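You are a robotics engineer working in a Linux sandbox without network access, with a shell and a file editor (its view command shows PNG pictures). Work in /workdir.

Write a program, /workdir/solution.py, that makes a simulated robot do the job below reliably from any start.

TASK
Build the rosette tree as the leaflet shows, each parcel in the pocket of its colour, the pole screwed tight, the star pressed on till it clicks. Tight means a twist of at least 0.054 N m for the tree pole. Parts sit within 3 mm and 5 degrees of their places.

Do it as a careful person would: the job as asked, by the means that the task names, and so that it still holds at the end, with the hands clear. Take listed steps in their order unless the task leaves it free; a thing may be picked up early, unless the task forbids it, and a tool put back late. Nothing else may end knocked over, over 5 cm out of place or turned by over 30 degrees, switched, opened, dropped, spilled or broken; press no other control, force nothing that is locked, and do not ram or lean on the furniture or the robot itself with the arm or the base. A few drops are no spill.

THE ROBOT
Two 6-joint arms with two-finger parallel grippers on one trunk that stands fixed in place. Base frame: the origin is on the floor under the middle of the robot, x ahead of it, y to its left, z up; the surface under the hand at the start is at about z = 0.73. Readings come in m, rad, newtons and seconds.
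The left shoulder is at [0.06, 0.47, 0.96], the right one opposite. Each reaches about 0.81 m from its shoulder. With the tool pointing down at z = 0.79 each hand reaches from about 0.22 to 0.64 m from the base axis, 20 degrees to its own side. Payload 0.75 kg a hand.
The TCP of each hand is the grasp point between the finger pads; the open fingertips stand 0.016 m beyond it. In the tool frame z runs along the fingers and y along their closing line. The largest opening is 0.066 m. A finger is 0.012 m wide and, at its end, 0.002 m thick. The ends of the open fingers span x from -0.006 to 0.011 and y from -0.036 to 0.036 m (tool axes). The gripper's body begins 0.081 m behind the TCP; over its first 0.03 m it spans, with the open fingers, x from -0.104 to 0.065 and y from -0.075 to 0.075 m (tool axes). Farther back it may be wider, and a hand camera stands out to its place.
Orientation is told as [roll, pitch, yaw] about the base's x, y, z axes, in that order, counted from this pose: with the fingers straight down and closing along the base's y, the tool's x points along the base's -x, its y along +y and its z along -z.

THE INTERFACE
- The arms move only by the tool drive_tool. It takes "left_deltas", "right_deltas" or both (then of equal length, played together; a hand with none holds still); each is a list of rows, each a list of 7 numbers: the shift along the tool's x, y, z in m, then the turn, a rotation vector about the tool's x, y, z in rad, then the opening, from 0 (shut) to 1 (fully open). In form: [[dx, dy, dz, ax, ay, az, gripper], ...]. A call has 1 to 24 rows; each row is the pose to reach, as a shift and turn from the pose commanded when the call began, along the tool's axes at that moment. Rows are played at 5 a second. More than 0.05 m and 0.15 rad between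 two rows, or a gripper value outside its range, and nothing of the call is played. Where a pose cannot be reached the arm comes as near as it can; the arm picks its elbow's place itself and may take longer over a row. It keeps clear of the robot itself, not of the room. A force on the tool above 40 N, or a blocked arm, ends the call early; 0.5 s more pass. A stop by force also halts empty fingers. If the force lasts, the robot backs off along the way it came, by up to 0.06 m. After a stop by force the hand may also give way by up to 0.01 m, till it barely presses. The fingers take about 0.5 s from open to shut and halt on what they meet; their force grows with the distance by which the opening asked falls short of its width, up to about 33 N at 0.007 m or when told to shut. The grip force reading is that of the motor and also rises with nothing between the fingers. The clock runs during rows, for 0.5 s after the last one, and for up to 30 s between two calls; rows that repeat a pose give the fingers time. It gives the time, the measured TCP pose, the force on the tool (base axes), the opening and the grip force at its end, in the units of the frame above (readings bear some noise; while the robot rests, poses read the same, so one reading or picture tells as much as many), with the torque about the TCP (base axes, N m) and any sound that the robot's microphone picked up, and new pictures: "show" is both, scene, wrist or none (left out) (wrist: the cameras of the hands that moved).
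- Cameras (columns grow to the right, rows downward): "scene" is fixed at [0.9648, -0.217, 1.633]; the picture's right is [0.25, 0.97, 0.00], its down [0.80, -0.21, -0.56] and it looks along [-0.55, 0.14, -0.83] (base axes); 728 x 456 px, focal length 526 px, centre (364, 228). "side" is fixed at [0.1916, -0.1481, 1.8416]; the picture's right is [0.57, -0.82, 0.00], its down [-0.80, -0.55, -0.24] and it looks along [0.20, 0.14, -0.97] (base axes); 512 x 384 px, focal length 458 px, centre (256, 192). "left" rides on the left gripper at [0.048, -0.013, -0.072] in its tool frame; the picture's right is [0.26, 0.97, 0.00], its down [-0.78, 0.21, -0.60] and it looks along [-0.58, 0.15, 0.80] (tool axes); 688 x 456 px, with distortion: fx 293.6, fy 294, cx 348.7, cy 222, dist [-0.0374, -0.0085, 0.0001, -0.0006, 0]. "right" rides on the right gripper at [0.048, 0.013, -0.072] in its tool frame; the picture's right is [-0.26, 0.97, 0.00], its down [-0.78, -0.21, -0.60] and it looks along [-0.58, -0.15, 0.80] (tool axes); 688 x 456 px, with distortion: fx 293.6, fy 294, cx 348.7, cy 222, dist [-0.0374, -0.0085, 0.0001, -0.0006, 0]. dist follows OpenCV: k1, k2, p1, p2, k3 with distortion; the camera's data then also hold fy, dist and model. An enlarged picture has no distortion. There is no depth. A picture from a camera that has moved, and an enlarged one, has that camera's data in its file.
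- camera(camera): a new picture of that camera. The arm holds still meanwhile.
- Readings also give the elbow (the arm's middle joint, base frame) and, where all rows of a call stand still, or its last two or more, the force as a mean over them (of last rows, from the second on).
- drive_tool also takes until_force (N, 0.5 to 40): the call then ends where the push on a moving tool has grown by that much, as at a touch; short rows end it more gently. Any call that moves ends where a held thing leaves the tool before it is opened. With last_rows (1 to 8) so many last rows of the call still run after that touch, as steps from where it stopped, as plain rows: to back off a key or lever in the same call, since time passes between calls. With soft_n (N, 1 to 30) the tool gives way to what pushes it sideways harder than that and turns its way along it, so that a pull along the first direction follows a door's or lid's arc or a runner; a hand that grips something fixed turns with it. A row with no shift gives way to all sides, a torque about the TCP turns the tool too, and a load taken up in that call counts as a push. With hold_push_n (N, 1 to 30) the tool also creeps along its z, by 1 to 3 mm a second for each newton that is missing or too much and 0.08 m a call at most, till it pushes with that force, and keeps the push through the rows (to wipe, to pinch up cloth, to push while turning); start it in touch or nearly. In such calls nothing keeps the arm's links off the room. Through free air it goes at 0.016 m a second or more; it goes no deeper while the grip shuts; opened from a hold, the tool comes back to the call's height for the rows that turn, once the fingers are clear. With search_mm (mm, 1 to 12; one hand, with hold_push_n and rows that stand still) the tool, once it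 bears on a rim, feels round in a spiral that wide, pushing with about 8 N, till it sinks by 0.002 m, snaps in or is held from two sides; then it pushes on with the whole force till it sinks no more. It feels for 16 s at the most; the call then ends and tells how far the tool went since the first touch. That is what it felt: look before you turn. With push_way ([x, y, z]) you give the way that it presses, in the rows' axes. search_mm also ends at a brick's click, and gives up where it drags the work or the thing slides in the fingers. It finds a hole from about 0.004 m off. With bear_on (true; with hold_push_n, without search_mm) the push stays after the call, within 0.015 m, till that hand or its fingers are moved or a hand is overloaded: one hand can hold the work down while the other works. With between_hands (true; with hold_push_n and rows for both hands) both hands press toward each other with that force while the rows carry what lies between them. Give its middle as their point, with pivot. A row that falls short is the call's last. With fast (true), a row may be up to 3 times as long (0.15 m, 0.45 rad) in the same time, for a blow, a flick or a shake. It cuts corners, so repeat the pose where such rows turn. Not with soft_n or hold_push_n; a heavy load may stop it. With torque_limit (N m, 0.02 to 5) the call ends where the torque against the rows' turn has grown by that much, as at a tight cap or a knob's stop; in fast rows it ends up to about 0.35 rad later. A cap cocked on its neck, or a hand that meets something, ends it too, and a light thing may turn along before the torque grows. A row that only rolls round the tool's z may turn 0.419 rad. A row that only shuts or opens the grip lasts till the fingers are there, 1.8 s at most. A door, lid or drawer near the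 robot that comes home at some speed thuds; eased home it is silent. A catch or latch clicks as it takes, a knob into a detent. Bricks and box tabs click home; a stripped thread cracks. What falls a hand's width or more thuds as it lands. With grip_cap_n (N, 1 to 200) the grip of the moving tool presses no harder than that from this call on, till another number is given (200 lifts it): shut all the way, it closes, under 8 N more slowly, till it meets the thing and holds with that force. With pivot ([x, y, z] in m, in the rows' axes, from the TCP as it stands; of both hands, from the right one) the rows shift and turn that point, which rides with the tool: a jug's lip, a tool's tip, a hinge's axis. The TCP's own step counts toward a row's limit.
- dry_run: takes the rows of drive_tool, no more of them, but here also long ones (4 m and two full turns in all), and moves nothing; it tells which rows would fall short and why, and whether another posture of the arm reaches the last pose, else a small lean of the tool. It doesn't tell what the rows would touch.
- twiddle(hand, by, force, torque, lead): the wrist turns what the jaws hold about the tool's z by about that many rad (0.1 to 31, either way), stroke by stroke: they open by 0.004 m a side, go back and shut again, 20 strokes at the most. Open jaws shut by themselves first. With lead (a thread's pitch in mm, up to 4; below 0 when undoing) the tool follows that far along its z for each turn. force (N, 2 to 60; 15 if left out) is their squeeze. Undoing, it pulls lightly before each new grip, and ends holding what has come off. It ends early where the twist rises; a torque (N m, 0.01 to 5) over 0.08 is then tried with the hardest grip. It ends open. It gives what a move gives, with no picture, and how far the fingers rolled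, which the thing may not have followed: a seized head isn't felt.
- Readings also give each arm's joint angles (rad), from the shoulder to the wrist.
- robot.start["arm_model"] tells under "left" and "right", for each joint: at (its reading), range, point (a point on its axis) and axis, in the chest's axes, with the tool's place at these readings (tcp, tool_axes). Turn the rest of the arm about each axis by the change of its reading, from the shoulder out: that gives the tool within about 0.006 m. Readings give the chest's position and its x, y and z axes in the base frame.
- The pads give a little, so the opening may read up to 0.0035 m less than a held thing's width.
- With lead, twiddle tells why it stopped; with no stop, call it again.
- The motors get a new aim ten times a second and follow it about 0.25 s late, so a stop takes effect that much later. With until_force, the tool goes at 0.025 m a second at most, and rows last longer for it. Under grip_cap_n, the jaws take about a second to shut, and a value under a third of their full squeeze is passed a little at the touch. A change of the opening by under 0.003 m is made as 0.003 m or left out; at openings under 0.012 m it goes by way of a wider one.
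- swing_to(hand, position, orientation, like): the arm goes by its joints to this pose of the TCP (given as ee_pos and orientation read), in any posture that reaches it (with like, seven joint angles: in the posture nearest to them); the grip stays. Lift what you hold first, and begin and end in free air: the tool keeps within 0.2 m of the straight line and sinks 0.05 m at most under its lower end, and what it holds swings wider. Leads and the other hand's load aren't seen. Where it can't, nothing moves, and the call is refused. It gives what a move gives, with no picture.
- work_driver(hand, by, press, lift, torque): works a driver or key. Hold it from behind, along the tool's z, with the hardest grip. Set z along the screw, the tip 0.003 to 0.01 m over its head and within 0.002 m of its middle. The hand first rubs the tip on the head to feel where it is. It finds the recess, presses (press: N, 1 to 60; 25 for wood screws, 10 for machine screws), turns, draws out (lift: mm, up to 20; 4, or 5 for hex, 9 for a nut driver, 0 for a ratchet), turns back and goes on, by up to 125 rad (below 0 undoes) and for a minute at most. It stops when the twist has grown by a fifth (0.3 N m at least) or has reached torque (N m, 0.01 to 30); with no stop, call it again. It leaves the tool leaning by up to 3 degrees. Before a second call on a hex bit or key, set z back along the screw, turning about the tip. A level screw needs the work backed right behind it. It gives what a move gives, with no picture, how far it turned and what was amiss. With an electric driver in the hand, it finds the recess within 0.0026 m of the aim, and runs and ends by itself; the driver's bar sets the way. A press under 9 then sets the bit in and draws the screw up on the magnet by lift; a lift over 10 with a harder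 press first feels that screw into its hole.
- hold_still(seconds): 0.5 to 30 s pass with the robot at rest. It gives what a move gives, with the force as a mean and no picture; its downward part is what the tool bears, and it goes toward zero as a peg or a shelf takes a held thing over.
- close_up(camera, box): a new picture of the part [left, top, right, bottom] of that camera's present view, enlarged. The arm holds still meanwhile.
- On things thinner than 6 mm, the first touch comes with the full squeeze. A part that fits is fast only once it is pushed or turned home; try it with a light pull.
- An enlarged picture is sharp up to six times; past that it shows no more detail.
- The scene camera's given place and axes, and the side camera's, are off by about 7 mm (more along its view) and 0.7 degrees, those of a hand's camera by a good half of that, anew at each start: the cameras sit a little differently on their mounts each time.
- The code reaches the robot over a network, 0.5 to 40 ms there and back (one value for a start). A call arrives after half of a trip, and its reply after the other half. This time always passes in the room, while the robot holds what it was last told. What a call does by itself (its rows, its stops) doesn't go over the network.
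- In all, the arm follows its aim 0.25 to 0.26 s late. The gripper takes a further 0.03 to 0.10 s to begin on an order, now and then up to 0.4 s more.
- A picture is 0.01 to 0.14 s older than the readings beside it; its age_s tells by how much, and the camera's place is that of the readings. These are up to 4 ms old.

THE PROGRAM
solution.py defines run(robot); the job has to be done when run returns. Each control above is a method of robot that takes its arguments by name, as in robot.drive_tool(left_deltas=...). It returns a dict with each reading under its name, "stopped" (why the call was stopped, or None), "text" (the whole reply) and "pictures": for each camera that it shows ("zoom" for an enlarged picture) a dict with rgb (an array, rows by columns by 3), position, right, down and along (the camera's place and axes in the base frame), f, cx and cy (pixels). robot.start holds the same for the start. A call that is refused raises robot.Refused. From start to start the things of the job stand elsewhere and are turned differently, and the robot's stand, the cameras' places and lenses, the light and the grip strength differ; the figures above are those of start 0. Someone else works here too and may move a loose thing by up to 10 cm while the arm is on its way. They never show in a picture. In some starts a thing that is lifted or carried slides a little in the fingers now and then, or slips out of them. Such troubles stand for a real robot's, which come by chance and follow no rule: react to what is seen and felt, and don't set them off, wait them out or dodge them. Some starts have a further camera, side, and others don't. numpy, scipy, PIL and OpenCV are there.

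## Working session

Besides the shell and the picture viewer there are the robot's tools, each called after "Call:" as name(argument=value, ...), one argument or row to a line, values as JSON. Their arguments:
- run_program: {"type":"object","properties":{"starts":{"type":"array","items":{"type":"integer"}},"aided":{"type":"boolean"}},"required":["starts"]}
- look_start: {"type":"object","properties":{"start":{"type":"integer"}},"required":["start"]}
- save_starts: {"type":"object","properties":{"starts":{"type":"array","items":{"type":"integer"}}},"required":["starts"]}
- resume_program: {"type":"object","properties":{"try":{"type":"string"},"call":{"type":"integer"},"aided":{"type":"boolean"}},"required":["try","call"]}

Start 0 reads:
t: 0.0
left_ee_pos: [0.3322, 0.1227, 1.022]
left_orientation: [0.009, 0.009, -0.002]
left_force: [-0.1, 0.3, 0.2]
left_ft_torque: [0.04, 0.03, 0.05]
left_grip_width: 0.0659
left_grasp_force: 0.0
left_joint angles: [0.906, 0.291, 0.0, 1.307, 0.002, 1.555, 0.904]
left_elbow: [0.149, 0.3568, 1.2299]
right_ee_pos: [0.3224, -0.1454, 1.0071]
right_orientation: [-0.007, 0.007, 0.002]
right_force: [0.7, -0.2, 0.6]
right_ft_torque: [-0.01, 0.01, 0.0]
right_grip_width: 0.0659
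right_grasp_force: 0.0
right_joint angles: [0.89, 0.213, 0.0, 1.471, 0.002, 1.468, 0.887]
right_elbow: [0.136, -0.376, 1.2409]
chest position: [-0.0001, 0.0001, 0.9599]
chest axes: [[1.0, 0.0, 0.0], [0.0, 1.0, 0.0], [0.0, 0.0, 1.0]]
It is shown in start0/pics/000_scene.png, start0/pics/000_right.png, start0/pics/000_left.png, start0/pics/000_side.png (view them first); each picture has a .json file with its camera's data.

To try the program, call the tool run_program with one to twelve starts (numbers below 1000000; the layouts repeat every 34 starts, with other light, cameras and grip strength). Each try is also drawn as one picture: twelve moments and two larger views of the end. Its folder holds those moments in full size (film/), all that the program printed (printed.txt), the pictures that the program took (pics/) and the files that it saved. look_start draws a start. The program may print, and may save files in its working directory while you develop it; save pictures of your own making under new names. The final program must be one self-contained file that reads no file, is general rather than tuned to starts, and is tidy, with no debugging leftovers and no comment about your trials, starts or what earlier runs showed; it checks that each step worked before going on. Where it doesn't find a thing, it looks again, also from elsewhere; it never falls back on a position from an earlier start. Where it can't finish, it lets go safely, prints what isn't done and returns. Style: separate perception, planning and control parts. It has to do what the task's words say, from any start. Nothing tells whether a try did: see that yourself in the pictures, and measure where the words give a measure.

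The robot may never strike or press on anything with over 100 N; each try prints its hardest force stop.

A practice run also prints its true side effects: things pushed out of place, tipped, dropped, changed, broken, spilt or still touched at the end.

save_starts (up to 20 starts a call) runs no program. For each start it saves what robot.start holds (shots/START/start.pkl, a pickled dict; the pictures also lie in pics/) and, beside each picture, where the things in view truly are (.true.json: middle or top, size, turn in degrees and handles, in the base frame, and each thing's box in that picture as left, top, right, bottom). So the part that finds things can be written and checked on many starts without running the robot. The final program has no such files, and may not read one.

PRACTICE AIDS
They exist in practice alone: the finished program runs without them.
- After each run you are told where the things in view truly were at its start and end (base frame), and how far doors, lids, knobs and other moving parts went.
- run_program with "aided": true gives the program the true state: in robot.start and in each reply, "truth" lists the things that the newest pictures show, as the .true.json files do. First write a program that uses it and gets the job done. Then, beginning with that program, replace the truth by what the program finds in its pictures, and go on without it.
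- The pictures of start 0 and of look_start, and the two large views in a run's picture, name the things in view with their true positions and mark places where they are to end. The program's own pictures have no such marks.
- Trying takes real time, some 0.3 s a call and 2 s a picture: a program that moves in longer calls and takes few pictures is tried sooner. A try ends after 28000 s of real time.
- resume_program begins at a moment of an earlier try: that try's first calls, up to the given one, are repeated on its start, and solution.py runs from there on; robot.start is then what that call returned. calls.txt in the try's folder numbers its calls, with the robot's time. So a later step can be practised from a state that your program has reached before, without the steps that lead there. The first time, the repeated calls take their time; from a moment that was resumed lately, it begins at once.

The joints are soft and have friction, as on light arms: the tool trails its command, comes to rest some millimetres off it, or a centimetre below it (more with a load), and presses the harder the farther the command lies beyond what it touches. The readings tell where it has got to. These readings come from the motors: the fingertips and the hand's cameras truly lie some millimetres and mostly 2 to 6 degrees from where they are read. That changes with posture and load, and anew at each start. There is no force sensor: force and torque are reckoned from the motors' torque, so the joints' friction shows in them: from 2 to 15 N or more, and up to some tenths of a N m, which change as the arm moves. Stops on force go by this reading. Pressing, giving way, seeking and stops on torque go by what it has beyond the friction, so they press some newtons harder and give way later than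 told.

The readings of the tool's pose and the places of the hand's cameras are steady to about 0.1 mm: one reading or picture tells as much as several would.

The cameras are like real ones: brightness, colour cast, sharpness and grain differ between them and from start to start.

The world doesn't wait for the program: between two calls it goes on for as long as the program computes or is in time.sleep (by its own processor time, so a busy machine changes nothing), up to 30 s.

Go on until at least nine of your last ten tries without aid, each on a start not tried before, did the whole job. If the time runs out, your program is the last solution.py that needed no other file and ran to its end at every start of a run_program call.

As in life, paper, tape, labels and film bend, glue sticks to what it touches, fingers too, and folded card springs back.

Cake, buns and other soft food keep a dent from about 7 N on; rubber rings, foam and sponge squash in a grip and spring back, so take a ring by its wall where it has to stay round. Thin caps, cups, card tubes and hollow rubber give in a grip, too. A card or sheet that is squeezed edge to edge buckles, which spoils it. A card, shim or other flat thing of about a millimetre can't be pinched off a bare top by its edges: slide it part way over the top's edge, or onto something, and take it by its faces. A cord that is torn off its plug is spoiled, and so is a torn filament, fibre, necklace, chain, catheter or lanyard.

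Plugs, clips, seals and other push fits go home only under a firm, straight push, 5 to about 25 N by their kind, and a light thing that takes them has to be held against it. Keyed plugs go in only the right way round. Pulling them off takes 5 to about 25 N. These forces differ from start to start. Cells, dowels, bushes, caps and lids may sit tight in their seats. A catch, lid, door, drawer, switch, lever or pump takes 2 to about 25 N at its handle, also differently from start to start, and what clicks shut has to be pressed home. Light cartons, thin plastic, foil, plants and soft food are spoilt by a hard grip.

```bash
cd /workdir; ls -laR . | head -50; cat start0/pics/*.json; nproc; free -g; python3 -V; pip list 2>/dev/null
```

```text
.:
total 16
drwxr-xr-x  4 agent agent 4096 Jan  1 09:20 .
drwxr-xr-x 22 root  root  4096 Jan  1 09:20 ..
drwxr-xr-x  2 agent agent 4096 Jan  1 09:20 pics
drwxr-xr-x  3 agent agent 4096 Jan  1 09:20 start0

./pics:
total 8
drwxr-xr-x 2 agent agent 4096 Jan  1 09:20 .
drwxr-xr-x 4 agent agent 4096 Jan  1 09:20 ..

./start0:
total 12
drwxr-xr-x 3 agent agent 4096 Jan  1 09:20 .
drwxr-xr-x 4 agent agent 4096 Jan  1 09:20 ..
drwxr-xr-x 2 agent agent 4096 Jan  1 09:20 pics

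./start0/pics:
total 1768
drwxr-xr-x 2 agent agent   4096 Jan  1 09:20 .
drwxr-xr-x 3 agent agent   4096 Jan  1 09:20 ..
-rw-r--r-- 1 agent agent    276 Jan  1  1970 000_left.json
-rw-r--r-- 1 agent agent 429141 Jan  1  1970 000_left.png
-rw-r--r-- 1 agent agent    279 Jan  1  1970 000_right.json
-rw-r--r-- 1 agent agent 484129 Jan  1  1970 000_right.png
-rw-r--r-- 1 agent agent    196 Jan  1  1970 000_scene.json
-rw-r--r-- 1 agent agent 535992 Jan  1  1970 000_scene.png
-rw-r--r-- 1 agent agent    199 Jan  1  1970 000_side.json
-rw-r--r-- 1 agent agent 329911 Jan  1  1970 000_side.png
{"position": [0.2844, 0.1094, 1.0954], "right": [-0.2553, 0.9669, 0.0086], "down": [0.7802, 0.2007, 0.5924], "along": [0.571, 0.158, -0.8056], "f": 293.6, "cx": 348.7, "cy": 222.0, "fy": 294.0, "dist": [-0.0374, -0.0085, 0.0001, -0.0006, 0], "model": "radial", "age_s": 0.031}{"position": [0.2748, -0.1329, 1.0795], "right": [0.2537, 0.9672, -0.0092], "down": [0.7799, -0.199, 0.5934], "along": [0.572, -0.1577, -0.8049], "f": 293.6, "cx": 348.7, "cy": 222.0, "fy": 294.0, "dist": [-0.0374, -0.0085, 0.0001, -0.0006, 0], "model": "radial", "age_s": 0.042}{"position": [0.9648, -0.217, 1.633], "right": [0.2483, 0.9687, 0.0], "down": [0.8004, -0.2052, -0.5633], "along": [-0.5457, 0.1399, -0.8262], "f": 525.9, "cx": 364.0, "cy": 228.0, "age_s": 0.066}{"position": [0.1916, -0.1481, 1.8416], "right": [0.5686, -0.8226, 0.0], "down": [-0.7981, -0.5516, -0.2426], "along": [0.1995, 0.1379, -0.9701], "f": 457.6, "cx": 256.0, "cy": 192.0, "age_s": 0.061}2
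               total        used        free      shared  buff/cache   available
Mem:               3           0           3           0           0           3
Swap:              0           0           0
Python 3.13.15
```

View /workdir/start0/pics/000_scene.png

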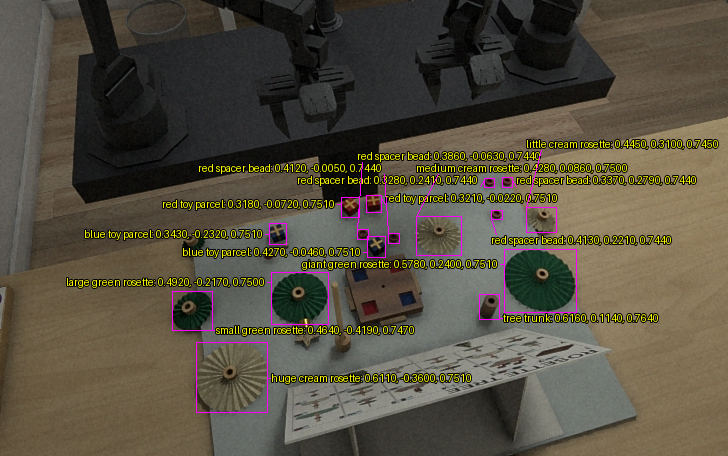

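View /workdir/start0/pics/000_right.png

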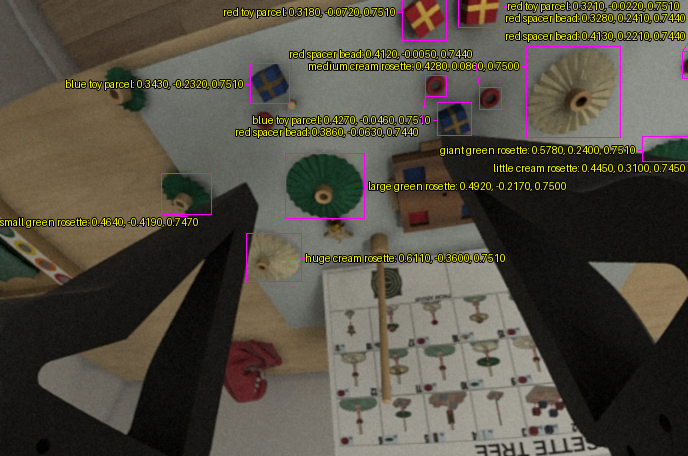

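View /workdir/start0/pics/000_left.png

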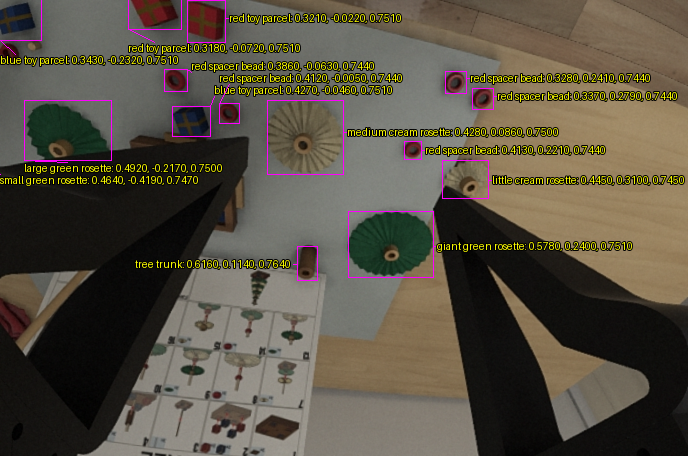

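View /workdir/start0/pics/000_side.png

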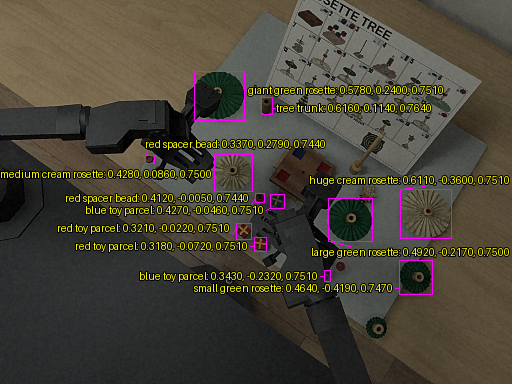

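Call:
save_starts(
  starts=[0,1,2,3,4,5,6,7,8,9,10,11,12,13,14,15,16,17,18,19],
)

```text
shots/0: start.pkl, pics/000_scene.true.json, pics/000_right.true.json, pics/000_left.true.json, pics/000_side.true.json
shots/1: start.pkl, pics/000_scene.true.json, pics/000_right.true.json, pics/000_left.true.json, pics/000_side.true.json
shots/2: start.pkl, pics/000_scene.true.json, pics/000_right.true.json, pics/000_left.true.json, pics/000_side.true.json
shots/3: start.pkl, pics/000_scene.true.json, pics/000_right.true.json, pics/000_left.true.json, pics/000_side.true.json
shots/4: start.pkl, pics/000_scene.true.json, pics/000_right.true.json, pics/000_left.true.json, pics/000_side.true.json
shots/5: start.pkl, pics/000_scene.true.json, pics/000_right.true.json, pics/000_left.true.json, pics/000_side.true.json
shots/6: start.pkl, pics/000_scene.true.json, pics/000_right.true.json, pics/000_left.true.json, pics/000_side.true.json
shots/7: start.pkl, pics/000_scene.true.json, pics/000_right.true.json, pics/000_left.true.json, pics/000_side.true.json
shots/8: start.pkl, pics/000_scene.true.json, pics/000_right.true.json, pics/000_left.true.json, pics/000_side.true.json
shots/9: start.pkl, pics/000_scene.true.json, pics/000_right.true.json, pics/000_left.true.json, pics/000_side.true.json
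shots/10: start.pkl, pics/000_scene.true.json, pics/000_right.true.json, pics/000_left.true.json, pics/000_side.true.json
shots/11: start.pkl, pics/000_scene.true.json, pics/000_right.true.json, pics/000_left.true.json, pics/000_side.true.json
shots/12: start.pkl, pics/000_scene.true.json, pics/000_right.true.json, pics/000_left.true.json, pics/000_side.true.json
shots/13: start.pkl, pics/000_scene.true.json, pics/000_right.true.json, pics/000_left.true.json, pics/000_side.true.json
shots/14: start.pkl, pics/000_scene.true.json, pics/000_right.true.json, pics/000_left.true.json, pics/000_side.true.json
shots/15: start.pkl, pics/000_scene.true.json, pics/000_right.true.json, pics/000_left.true.json, pics/000_side.true.json
shots/16: start.pkl, pics/000_scene.true.json, pics/000_right.true.json, pics/000_left.true.json, pics/000_side.true.json
shots/17: start.pkl, pics/000_scene.true.json, pics/000_right.true.json, pics/000_left.true.json, pics/000_side.true.json
shots/18: start.pkl, pics/000_scene.true.json, pics/000_right.true.json, pics/000_left.true.json, pics/000_side.true.json
shots/19: start.pkl, pics/000_scene.true.json, pics/000_right.true.json, pics/000_left.true.json, pics/000_side.true.json
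```

```bash
cd /workdir; ls -R shots/0; cat shots/0/pics/000_scene.true.json; echo; python3 -c "
import pickle
d=pickle.load(open('shots/0/start.pkl','rb'))
for k,v in d.items():
    if k=='pictures':
        for c,p in v.items(): print(c,{a:(b.shape if a=='rgb' else b) for a,b in p.items()})
    else: print(k,':',v)
"; python3 -c "
import numpy, scipy, cv2, PIL; print(numpy.__version__, scipy.__version__, cv2.__version__, PIL.__version__)"; ls /usr/local/lib/python3.13/site-packages; which gcc g++ cc
```

```text
shots/0:
pics
start.pkl

shots/0/pics:
000_left.json
000_left.png
000_left.true.json
000_right.json
000_right.png
000_right.true.json
000_scene.json
000_scene.png
000_scene.true.json
000_side.json
000_side.png
000_side.true.json
{"time_s": 0.0, "things": [{"name": "red toy parcel", "centre": [0.318, -0.072, 0.751], "size": [0.026, 0.026, 0.024], "yaw": -155.0, "tilt": 0, "foot_top_z": [0.739, 0.763], "box": [341, 197, 359, 217]}, {"name": "blue toy parcel", "centre": [0.427, -0.046, 0.751], "size": [0.026, 0.026, 0.024], "yaw": -165.0, "tilt": 0, "foot_top_z": [0.739, 0.763], "box": [367, 236, 385, 257]}, {"name": "red toy parcel", "centre": [0.321, -0.022, 0.751], "size": [0.026, 0.026, 0.024], "yaw": -6.0, "tilt": 0, "foot_top_z": [0.739, 0.763], "box": [366, 195, 381, 212]}, {"name": "blue toy parcel", "centre": [0.343, -0.232, 0.751], "size": [0.026, 0.026, 0.024], "yaw": 9.0, "tilt": 0, "foot_top_z": [0.739, 0.763], "box": [269, 223, 286, 244]}, {"name": "tree trunk", "centre": [0.616, 0.114, 0.764], "size": [0.026, 0.026, 0.05], "yaw": 150.0, "tilt": 0, "foot_top_z": [0.739, 0.789], "box": [479, 294, 499, 319]}, {"name": "giant green rosette", "centre": [0.578, 0.24, 0.751], "size": [0.136, 0.129, 0.024], "yaw": 95.0, "tilt": 0, "foot_top_z": [0.739, 0.763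], "box": [504, 249, 576, 312]}, {"name": "red spacer bead", "centre": [0.413, 0.221, 0.744], "size": [0.022, 0.022, 0.01], "yaw": 21.0, "tilt": 0, "foot_top_z": [0.739, 0.749], "box": [491, 210, 502, 219]}, {"name": "huge cream rosette", "centre": [0.611, -0.36, 0.751], "size": [0.122, 0.116, 0.024], "yaw": 88.0, "tilt": 0, "foot_top_z": [0.739, 0.763], "box": [196, 342, 267, 412]}, {"name": "red spacer bead", "centre": [0.328, 0.241, 0.744], "size": [0.022, 0.022, 0.01], "yaw": -9.0, "tilt": 0, "foot_top_z": [0.739, 0.749], "box": [484, 178, 494, 187]}, {"name": "large green rosette", "centre": [0.492, -0.217, 0.75], "size": [0.107, 0.102, 0.023], "yaw": -90.0, "tilt": 0, "foot_top_z": [0.739, 0.762], "box": [271, 272, 328, 324]}, {"name": "red spacer bead", "centre": [0.337, 0.279, 0.744], "size": [0.022, 0.022, 0.01], "yaw": -85.0, "tilt": 0, "foot_top_z": [0.739, 0.749], "box": [502, 177, 512, 187]}, {"name": "medium cream rosette", "centre": [0.428, 0.086, 0.75], "size": [0.093, 0.088, 0.022], "yaw": 88.0, "tilt": 0, "foot_top_z": [0.739, 0.761], "box": [416, 216, 461, 255]}, {"name": "red spacer bead", "centre": [0.412, -0.005, 0.744], "size": [0.022, 0.022, 0.01], "yaw": -90.0, "tilt": 0, "foot_top_z": [0.739, 0.749], "box": [388, 233, 399, 243]}, {"name": "small green rosette", "centre": [0.464, -0.419, 0.747], "size": [0.078, 0.075, 0.021], "yaw": 159.0, "tilt": 10, "foot_top_z": [0.728, 0.766], "box": [172, 291, 212, 330]}, {"name": "red spacer bead", "centre": [0.386, -0.063, 0.744], "size": [0.022, 0.022, 0.01], "yaw": 180.0, "tilt": 0, "foot_top_z": [0.739, 0.749], "box": [357, 229, 368, 239]}, {"name": "little cream rosette", "centre": [0.445, 0.31, 0.745], "size": [0.064, 0.061, 0.021], "yaw": -69.0, "tilt": 9, "foot_top_z": [0.728, 0.762], "box": [526, 207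, 556, 232]}]}
stopped : None
text : t: 0.0
left_ee_pos: [0.3322, 0.1227, 1.022]
left_orientation: [0.009, 0.009, -0.002]
left_force: [-0.1, 0.3, 0.2]
left_ft_torque: [0.04, 0.03, 0.05]
left_grip_width: 0.0659
left_grasp_force: 0.0
left_joint angles: [0.906, 0.291, 0.0, 1.307, 0.002, 1.555, 0.904]
left_elbow: [0.149, 0.3568, 1.2299]
right_ee_pos: [0.3224, -0.1454, 1.0071]
right_orientation: [-0.007, 0.007, 0.002]
right_force: [0.7, -0.2, 0.6]
right_ft_torque: [-0.01, 0.01, 0.0]
right_grip_width: 0.0659
right_grasp_force: 0.0
right_joint angles: [0.89, 0.213, 0.0, 1.471, 0.002, 1.468, 0.887]
right_elbow: [0.136, -0.376, 1.2409]
chest position: [-0.0001, 0.0001, 0.9599]
chest axes: [[1.0, 0.0, 0.0], [0.0, 1.0, 0.0], [0.0, 0.0, 1.0]]
t : 0.0
left_ee_pos : [0.3322, 0.1227, 1.022]
left_orientation : [0.009, 0.009, -0.002]
left_force : [-0.1, 0.3, 0.2]
left_ft_torque : [0.04, 0.03, 0.05]
left_grip_width : 0.0659
left_grasp_force : 0.0
left_joint angles : [0.906, 0.291, 0.0, 1.307, 0.002, 1.555, 0.904]
left_elbow : [0.149, 0.3568, 1.2299]
right_ee_pos : [0.3224, -0.1454, 1.0071]
right_orientation : [-0.007, 0.007, 0.002]
right_force : [0.7, -0.2, 0.6]
right_ft_torque : [-0.01, 0.01, 0.0]
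right_grip_width : 0.0659
right_grasp_force : 0.0
right_joint angles : [0.89, 0.213, 0.0, 1.471, 0.002, 1.468, 0.887]
right_elbow : [0.136, -0.376, 1.2409]
chest position : [-0.0001, 0.0001, 0.9599]
chest axes : [[1.0, 0.0, 0.0], [0.0, 1.0, 0.0], [0.0, 0.0, 1.0]]
scene {'position': array([ 0.9648, -0.217 ,  1.633 ]), 'right': array([0.2483, 0.9687, 0.    ]), 'down': array([ 0.8004, -0.2052, -0.5633]), 'along': array([-0.5457,  0.1399, -0.8262]), 'f': 525.9, 'cx': 364.0, 'cy': 228.0, 'age_s': 0.066, 'rgb': (456, 728, 3)}
right {'position': array([ 0.2748, -0.1329,  1.0795]), 'right': array([ 0.2537,  0.9672, -0.0092]), 'down': array([ 0.7799, -0.199 ,  0.5934]), 'along': array([ 0.572 , -0.1577, -0.8049]), 'f': 293.6, 'cx': 348.7, 'cy': 222.0, 'fy': 294.0, 'dist': array([-0.0374, -0.0085,  0.0001, -0.0006,  0.    ]), 'model': 'radial', 'age_s': 0.042, 'rgb': (456, 688, 3)}
left {'position': array([0.2844, 0.1094, 1.0954]), 'right': array([-0.2553,  0.9669,  0.0086]), 'down': array([0.7802, 0.2007, 0.5924]), 'along': array([ 0.571 ,  0.158 , -0.8056]), 'f': 293.6, 'cx': 348.7, 'cy': 222.0, 'fy': 294.0, 'dist': array([-0.0374, -0.0085,  0.0001, -0.0006,  0.    ]), 'model': 'radial', 'age_s': 0.031, 'rgb': (456, 688, 3)}
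side {'position': array([ 0.1916, -0.1481,  1.8416]), 'right': array([ 0.5686, -0.8226,  0.    ]), 'down': array([-0.7981, -0.5516, -0.2426]), 'along': array([ 0.1995,  0.1379, -0.9701]), 'f': 457.6, 'cx': 256.0, 'cy': 192.0, 'age_s': 0.061, 'rgb': (384, 512, 3)}
arm_model : {'left': {'at': [0.90565, 0.29217, 0.0, 1.30673, 0.00175, 1.55491, 0.90321], 'range': [[-3.05433, 3.05433], [-1.81514, 1.22173], [0.0, 0.0], [0.03491, 3.10669], [-3.05433, 3.05433], [-1.8326, 2.19911], [-3.05433, 3.05433]], 'point': [[0.06, 0.47, -0.048], [0.06, 0.47, 0.0], [0.06, 0.47, 0.0], [0.1485, 0.3571, 0.2701], [0.2719, 0.1998, 0.2645], [0.3336, 0.1212, 0.2617], [0.3326, 0.1221, 0.157]], 'axis': [[0.0, 0.0, -1.0], [0.7869, 0.6171, 0.0], [0.0, 0.0, 0.0], [0.7869, 0.6171, 0.0], [-0.6169, 0.7866, 0.0281], [0.7868, 0.6172, -0.0018], [0.009, -0.0085, 0.9999]], 'slides': [False, False, False, False, False, False, False], 'tcp': [0.3319, 0.1229, 0.062], 'tool_axes': [[-1.0, 0.0016, 0.0082], [0.0017, 1.0, 0.0085], [-0.0082, 0.0085, -0.9999]]}, 'right': {'at': [0.88942, 0.21241, 0.0, 1.47166, 0.00262, 1.46782, 0.88698], 'range': [[-3.05433, 3.05433], [-1.81514, 1.22173], [0.0, 0.0], [0.03491, 3.10669], [-3.05433, 3.05433], [-1.8326, 2.19911], [-3.05433, 3.05433]], 'point': [[0.06, -0.47, -0.0481], [0.06, -0.47, 0.0], [0.06, -0.47, 0.0], [0.1365, -0.3757, 0.2807], [0.2617, -0.2213, 0.2581], [0.3242, -0.1442, 0.2468], [0.3234, -0.1448, 0.1421]], 'axis': [[0.0, 0.0, 1.0], [-0.7767, 0.6299, 0.0], [0.0, 0.0, 0.0], [-0.7767, 0.6299, 0.0], [0.6258, 0.7717, -0.113], [-0.7765, 0.6301, 0.0025], [-0.0084, -0.0064, -0.9999]], 'slides': [False, False, False, False, False, False, False], 'tcp': [0.3226, -0.1454, 0.0471], 'tool_axes': [[-1.0, -0.0014, 0.0076], [-0.0014, 1.0, -0.0063], [-0.0076, -0.0064, -1.0]]}}
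which: no gcc in (/usr/local/sbin:/usr/local/bin:/usr/sbin:/usr/bin:/sbin:/bin)
which: no g++ in (/usr/local/sbin:/usr/local/bin:/usr/sbin:/usr/bin:/sbin:/bin)
which: no cc in (/usr/local/sbin:/usr/local/bin:/usr/sbin:/usr/bin:/sbin:/bin)
```

View /workdir/shots/0/pics/000_scene.png

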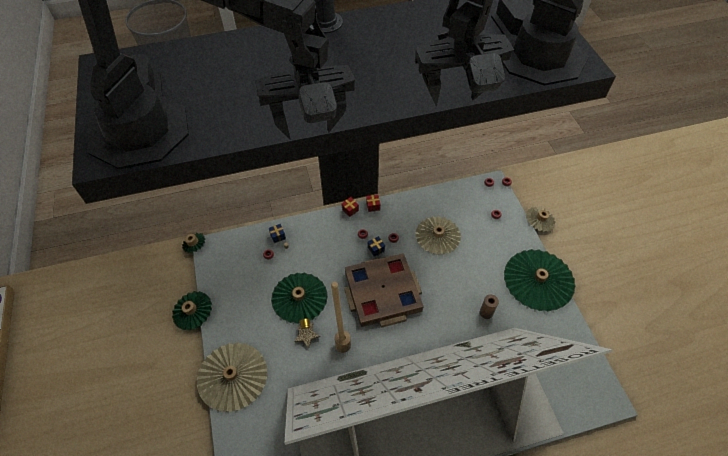

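```bash
cd /workdir; mkdir -p tmp; python3 -c "
import cv2, numpy as np, json
for g in range(0,20,6):
    ims=[cv2.imread(f'shots/{i}/pics/000_scene.png') for i in range(g,min(g+6,20))]
    print([im.shape for im in ims])
    ims=[cv2.resize(im,(728,456)) for im in ims]
    while len(ims)<6: ims.append(np.zeros_like(ims[0]))
    cv2.imwrite(f'tmp/m{g}.png',np.vstack([np.hstack(ims[k:k+2]) for k in (0,2,4)]))
names={}
for i in range(20):
    for c in ['scene','left','right','side']:
        t=json.load(open(f'shots/{i}/pics/000_{c}.true.json'))
        for th in t['things']:
            names.setdefault(th['name'],set()).add((tuple(th.get('size',[])),tuple(k for k in th.keys())))
for n,v in names.items(): print(n,[a for a,b in v], set(b for a,b in v))
"
```

```text
[(456, 728, 3), (456, 728, 3), (456, 728, 3), (456, 728, 3), (456, 728, 3), (456, 728, 3)]
[(456, 728, 3), (456, 728, 3), (456, 728, 3), (456, 728, 3), (456, 728, 3), (456, 728, 3)]
[(456, 728, 3), (456, 728, 3), (456, 728, 3), (456, 728, 3), (456, 728, 3), (456, 728, 3)]
[(456, 728, 3), (456, 728, 3)]
red toy parcel [(0.026, 0.026, 0.024), (0.026, 0.026, 0.024)] {('name', 'centre', 'size', 'yaw', 'tilt', 'foot_top_z', 'box'), ('name', 'centre', 'size', 'yaw', 'tilt', 'foot_top_z')}
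blue toy parcel [(0.026, 0.026, 0.024), (0.026, 0.026, 0.024)] {('name', 'centre', 'size', 'yaw', 'tilt', 'foot_top_z', 'box'), ('name', 'centre', 'size', 'yaw', 'tilt', 'foot_top_z')}
tree trunk [(0.026, 0.026, 0.05), (0.026, 0.026, 0.05)] {('name', 'centre', 'size', 'yaw', 'tilt', 'foot_top_z', 'box'), ('name', 'centre', 'size', 'yaw', 'tilt', 'foot_top_z')}
giant green rosette [(0.136, 0.129, 0.024), (0.136, 0.129, 0.024)] {('name', 'centre', 'size', 'yaw', 'tilt', 'foot_top_z', 'box'), ('name', 'centre', 'size', 'yaw', 'tilt', 'foot_top_z')}
red spacer bead [(0.022, 0.022, 0.01), (0.022, 0.022, 0.01)] {('name', 'centre', 'size', 'yaw', 'tilt', 'foot_top_z', 'box'), ('name', 'centre', 'size', 'yaw', 'tilt', 'foot_top_z')}
huge cream rosette [(0.122, 0.116, 0.024), (0.122, 0.116, 0.024)] {('name', 'centre', 'size', 'yaw', 'tilt', 'foot_top_z', 'box'), ('name', 'centre', 'size', 'yaw', 'tilt', 'foot_top_z')}
large green rosette [(0.107, 0.102, 0.023), (0.107, 0.102, 0.023)] {('name', 'centre', 'size', 'yaw', 'tilt', 'foot_top_z', 'box'), ('name', 'centre', 'size', 'yaw', 'tilt', 'foot_top_z')}
medium cream rosette [(0.093, 0.088, 0.022), (0.093, 0.088, 0.022)] {('name', 'centre', 'size', 'yaw', 'tilt', 'foot_top_z', 'box'), ('name', 'centre', 'size', 'yaw', 'tilt', 'foot_top_z')}
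small green rosette [(0.078, 0.075, 0.021), (0.078, 0.075, 0.021)] {('name', 'centre', 'size', 'yaw', 'tilt', 'foot_top_z', 'box'), ('name', 'centre', 'size', 'yaw', 'tilt', 'foot_top_z')}
little cream rosette [(0.064, 0.061, 0.021), (0.064, 0.061, 0.021)] {('name', 'centre', 'size', 'yaw', 'tilt', 'foot_top_z', 'box'), ('name', 'centre', 'size', 'yaw', 'tilt', 'foot_top_z')}
```

View /workdir/tmp/m0.png

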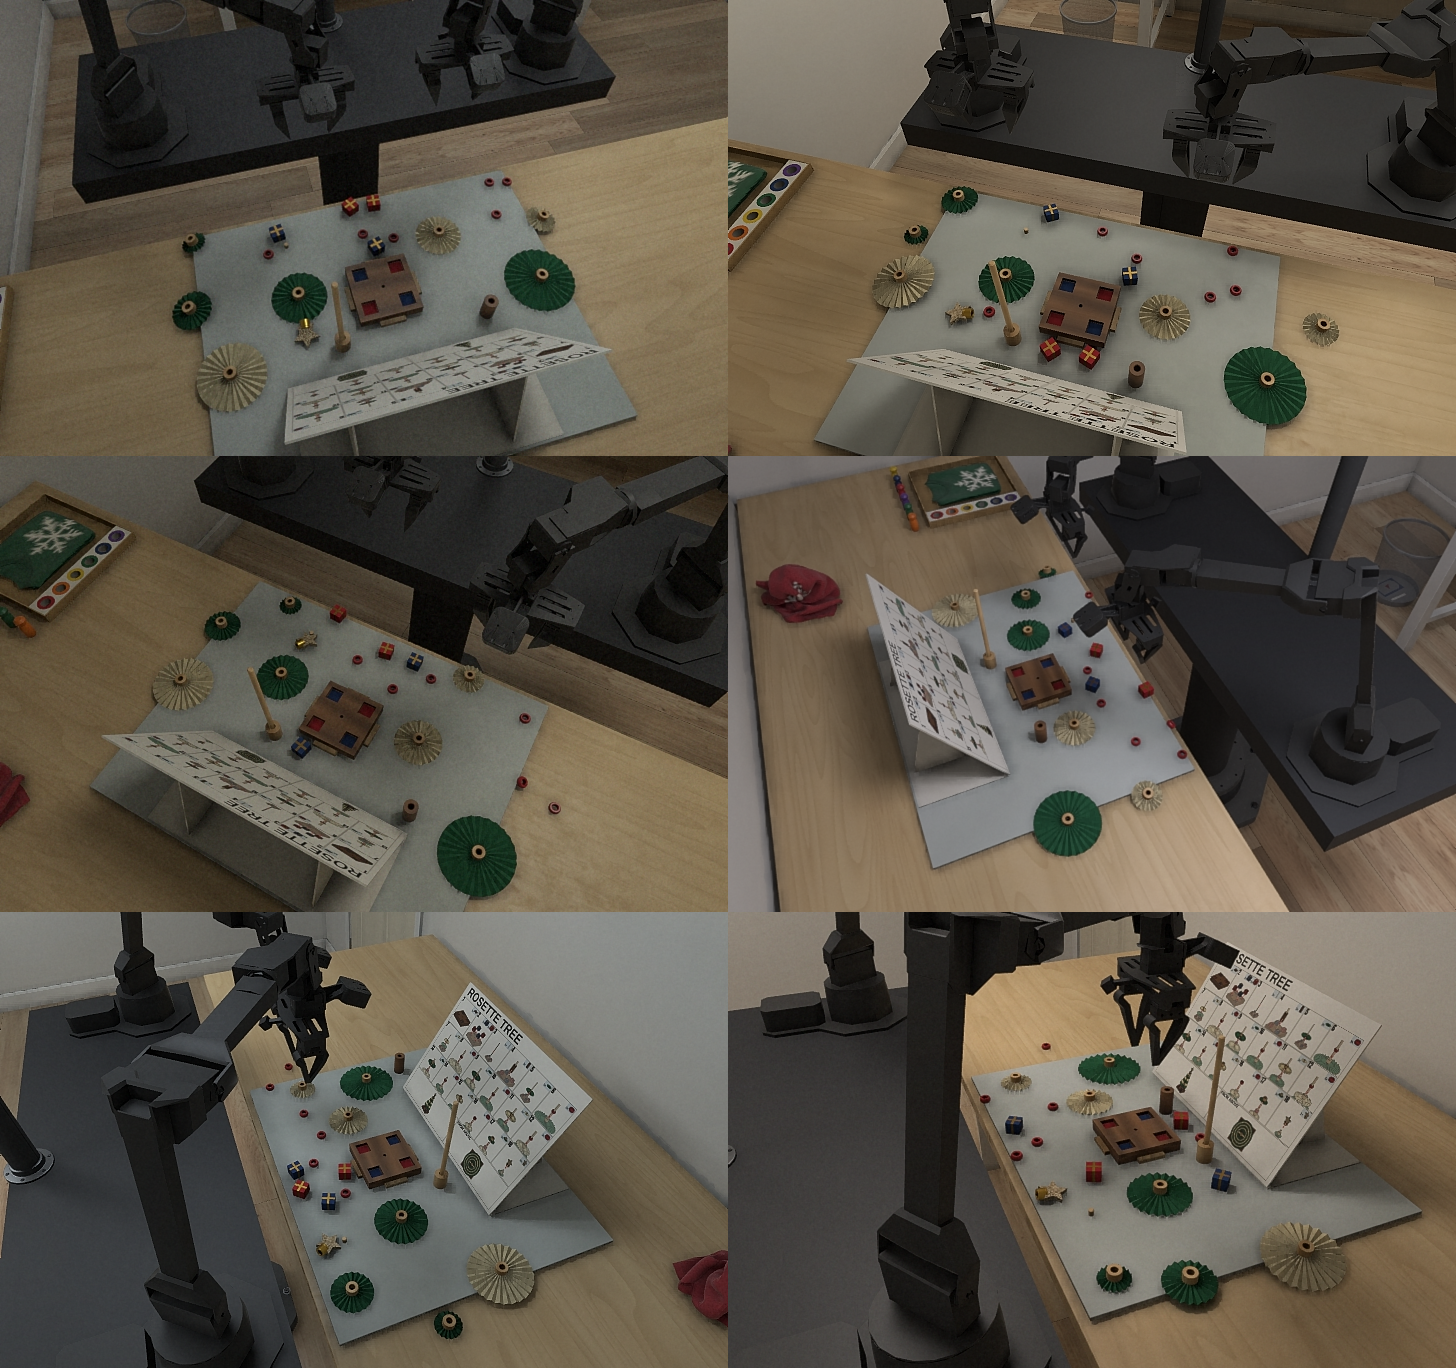

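View /workdir/tmp/m6.png

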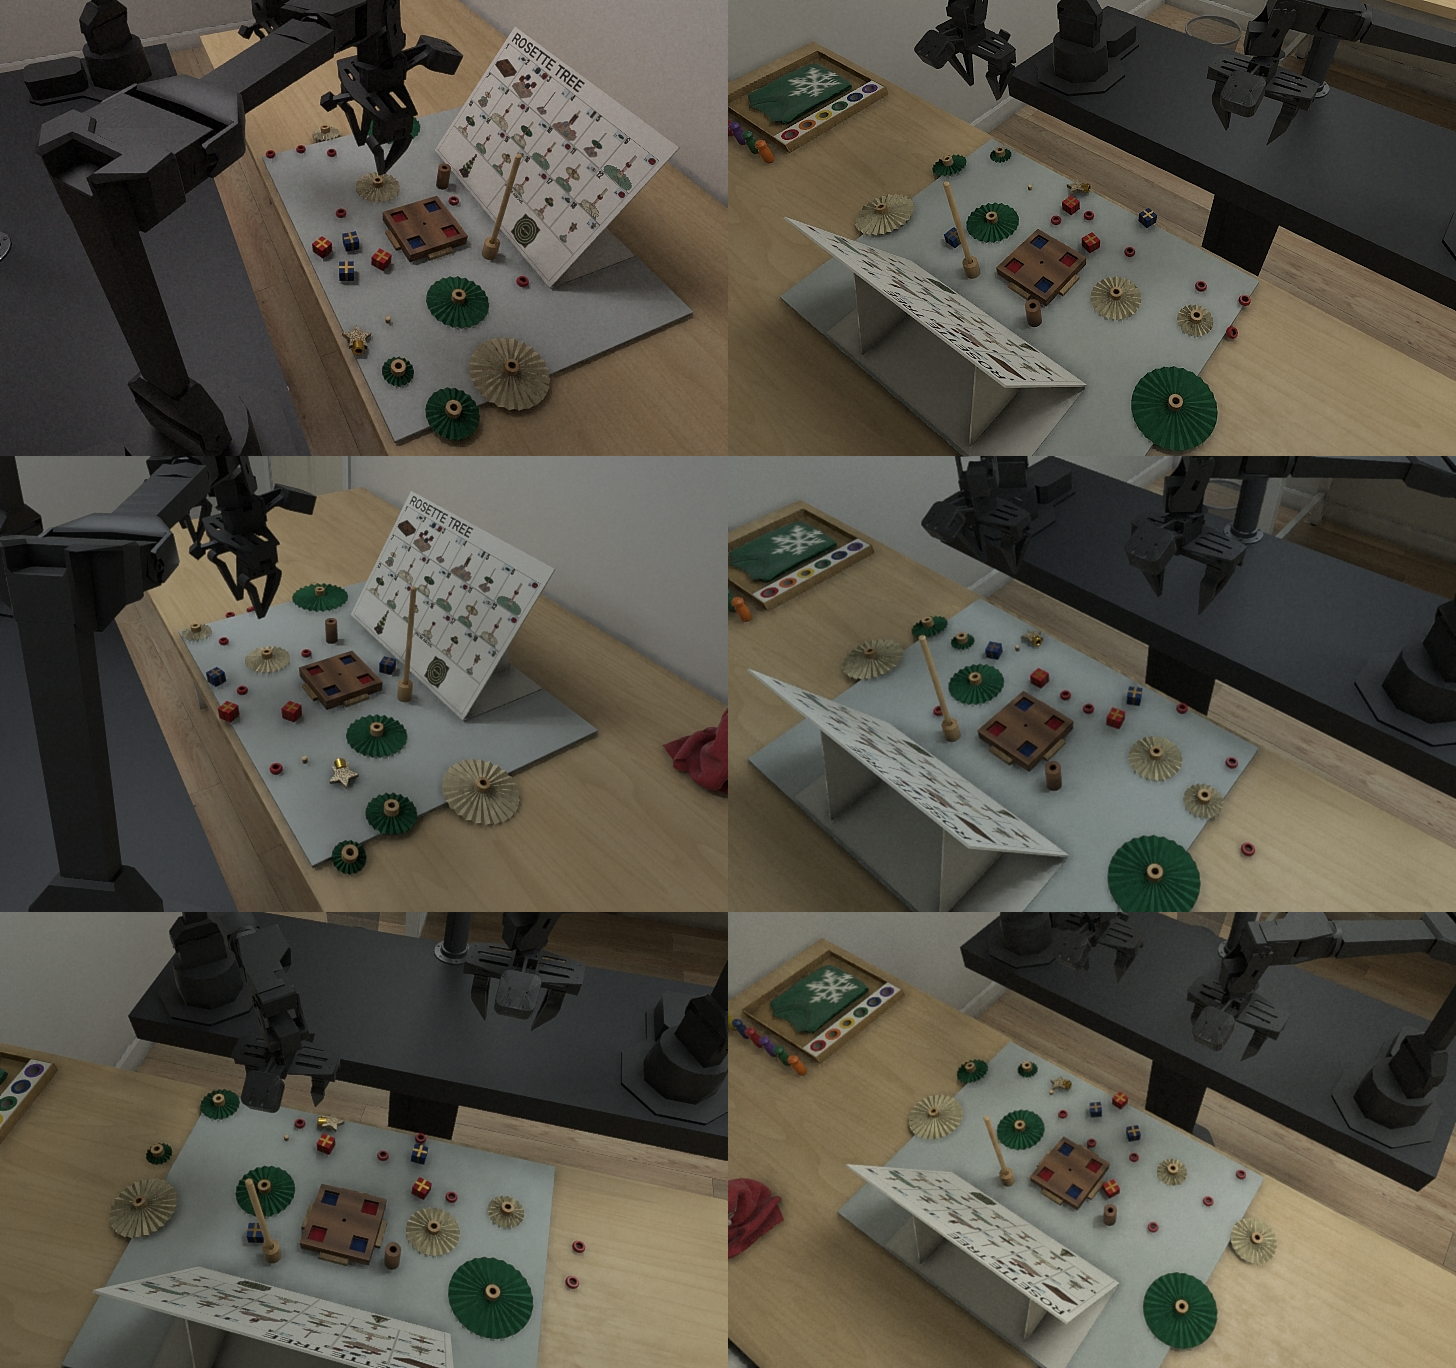

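```bash
cd /workdir; cat > solution.py <<'E'
import numpy as np, cv2
def run(robot):
    def z(cam, box, name):
        r = robot.close_up(camera=cam, box=box)
        p = r['pictures']['zoom']
        print(name, {k:(v.shape if k=='rgb' else v) for k,v in p.items()}, r['text'][:300], r.keys())
        cv2.imwrite(name+'.png', p['rgb'][..., ::-1])
    print(robot.start.get('truth'))
    print([a for a in dir(robot) if not a.startswith('_')])
    z('scene', [425, 20, 665, 280], 'leaf')
    z('scene', [440, 50, 560, 150], 'leaf1')
    z('scene', [520, 70, 660, 180], 'leaf2')
    z('scene', [425, 110, 545, 210], 'leaf3')
    z('scene', [490, 150, 620, 270], 'leaf4')
    z('scene', [360, 180, 480, 260], 'base')
    z('scene', [290, 250, 410, 330], 'star')
    z('scene', [430, 100, 550, 180], 'pole_top')
    z('scene', [430, 200, 550, 280], 'pole_bot')
    z('scene', [330, 330, 450, 410], 'ros')
E
```

```text
(no output)
```

Call:
run_program(
  starts=[5],
  aided=true,
)

```text
start 5: the program ran to its end; ended at 0 s after 10 calls; force stops 0; side effects: none; picture: runs/002_start5/film.png
truly, at the start (base frame, m): red toy parcel middle [0.36, -0.136, 0.751], turned 157.0 degrees; blue toy parcel middle [0.276, 0.049, 0.751], turned -32.0 degrees; red toy parcel middle [0.569, -0.052, 0.751], turned -116.0 degrees; blue toy parcel middle [0.545, -0.234, 0.751], turned 135.0 degrees; tree trunk middle [0.567, 0.004, 0.764], turned -104.0 degrees; giant green rosette middle [0.532, 0.202, 0.751], turned -90.0 degrees; red spacer bead middle [0.443, 0.367, 0.735], turned 123.0 degrees; huge cream rosette middle [0.571, -0.416, 0.749], turned -99.0 degrees; red spacer bead middle [0.367, 0.095, 0.744], turned 81.0 degrees; large green rosette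 middle [0.442, -0.217, 0.75], turned -90.0 degrees; red spacer bead middle [0.251, 0.173, 0.744], turned -5.0 degrees; medium cream rosette middle [0.442, 0.09, 0.75], turned -90.0 degrees; red spacer bead middle [0.256, -0.035, 0.744], turned -129.0 degrees; small green rosette middle [0.395, -0.4, 0.75], turned 68.0 degrees; red spacer bead middle [0.302, -0.008, 0.744], turned -50.0 degrees; little cream rosette middle [0.328, 0.219, 0.749], turned 49.0 degrees
truly, at the end (base frame, m): red toy parcel middle [0.36, -0.136, 0.751], turned 157.0 degrees; blue toy parcel middle [0.276, 0.049, 0.751], turned -32.0 degrees; red toy parcel middle [0.569, -0.052, 0.751], turned -116.0 degrees; blue toy parcel middle [0.545, -0.234, 0.751], turned 135.0 degrees; tree trunk middle [0.567, 0.004, 0.764], turned -104.0 degrees; giant green rosette middle [0.532, 0.202, 0.751], turned -90.0 degrees; red spacer bead middle [0.443, 0.367, 0.735], turned 123.0 degrees; huge cream rosette middle [0.571, -0.416, 0.749], turned -99.0 degrees; red spacer bead middle [0.367, 0.095, 0.744], turned 81.0 degrees; large green rosette middle [0.442, -0.217, 0.75], turned -90.0 degrees; red spacer bead middle [0.251, 0.173, 0.744], turned -5.0 degrees; medium cream rosette middle [0.442, 0.09, 0.75], turned -90.0 degrees; red spacer bead middle [0.256, -0.035, 0.744], turned -129.0 degrees; small green rosette middle [0.395, -0.4, 0.75], turned 68.0 degrees; red spacer bead middle [0.302, -0.008, 0.744], turned -50.0 degrees; little cream rosette middle [0.328, 0.219, 0.749], turned 49.0 degrees
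h', 'pictures'])
leaf4 {'position': array([ 0.063 , -0.8929,  1.3913]), 'right': array([ 0.9247, -0.3807,  0.    ]), 'down': array([-0.2196, -0.5333, -0.817 ]), 'along': array([ 0.311 ,  0.7554, -0.5767]), 'f': 2380.4, 'cx': -361.8, 'cy': 296.4, 'age_s': 0.096, 'rgb': (456, 728, 3)} 3.80 times; it has an f, cx and cy of its own dict_keys(['stopped', 'text', '3.80 times; it has an f, cx and cy of its own', 'truth', 'pictures'])
base {'position': array([ 0.063 , -0.8929,  1.3913]), 'right': array([ 0.9247, -0.3807,  0.    ]), 'down': array([-0.2196, -0.5333, -0.817 ]), 'along': array([ 0.311 ,  0.7554, -0.5767]), 'f': 3570.6, 'cx': 44.8, 'cy': 273.6, 'age_s': 0.089, 'rgb': (456, 728, 3)} 5.70 times; it has an f, cx and cy of its own dict_keys(['stopped', 'text', '5.70 times; it has an f, cx and cy of its own', 'truth', 'pictures'])
star {'position': array([ 0.063 , -0.8929,  1.3913]), 'right': array([ 0.9247, -0.3807,  0.    ]), 'down': array([-0.2196, -0.5333, -0.817 ]), 'along': array([ 0.311 ,  0.7554, -0.5767]), 'f': 3570.6, 'cx': 443.8, 'cy': -125.4, 'age_s': 0.096, 'rgb': (456, 728, 3)} 5.70 times; it has an f, cx and cy of its own dict_keys(['stopped', 'text', '5.70 times; it has an f, cx and cy of its own', 'truth', 'pictures'])
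pole_top {'position': array([ 0.063 , -0.8929,  1.3913]), 'right': array([ 0.9247, -0.3807,  0.    ]), 'down': array([-0.2196, -0.5333, -0.817 ]), 'along': array([ 0.311 ,  0.7554, -0.5767]), 'f': 3570.6, 'cx': -354.2, 'cy': 729.6, 'age_s': 0.113, 'rgb': (456, 728, 3)} 5.70 times; it has an f, cx and cy of its own dict_keys(['stopped', 'text', '5.70 times; it has an f, cx and cy of its own', 'truth', 'pictures'])
pole_bot {'position': array([ 0.063 , -0.8929,  1.3913]), 'right': array([ 0.9247, -0.3807,  0.    ]), 'down': array([-0.2196, -0.5333, -0.817 ]), 'along': array([ 0.311 ,  0.7554, -0.5767]), 'f': 3570.6, 'cx': -354.2, 'cy': 159.6, 'age_s': 0.12, 'rgb': (456, 728, 3)} 5.70 times; it has an f, cx and cy of its own dict_keys(['stopped', 'text', '5.70 times; it has an f, cx and cy of its own', 'truth', 'pictures'])
ros {'position': array([ 0.063 , -0.8929,  1.3913]), 'right': array([ 0.9247, -0.3807,  0.    ]), 'down': array([-0.2196, -0.5333, -0.817 ]), 'along': array([ 0.311 ,  0.7554, -0.5767]), 'f': 3570.6, 'cx': 215.8, 'cy': -581.4, 'age_s': 0.093, 'rgb': (456, 728, 3)} 5.70 times; it has an f, cx and cy of its own dict_keys(['stopped', 'text', '5.70 times; it has an f, cx and cy of its own', 'truth', 'pictures'])
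```

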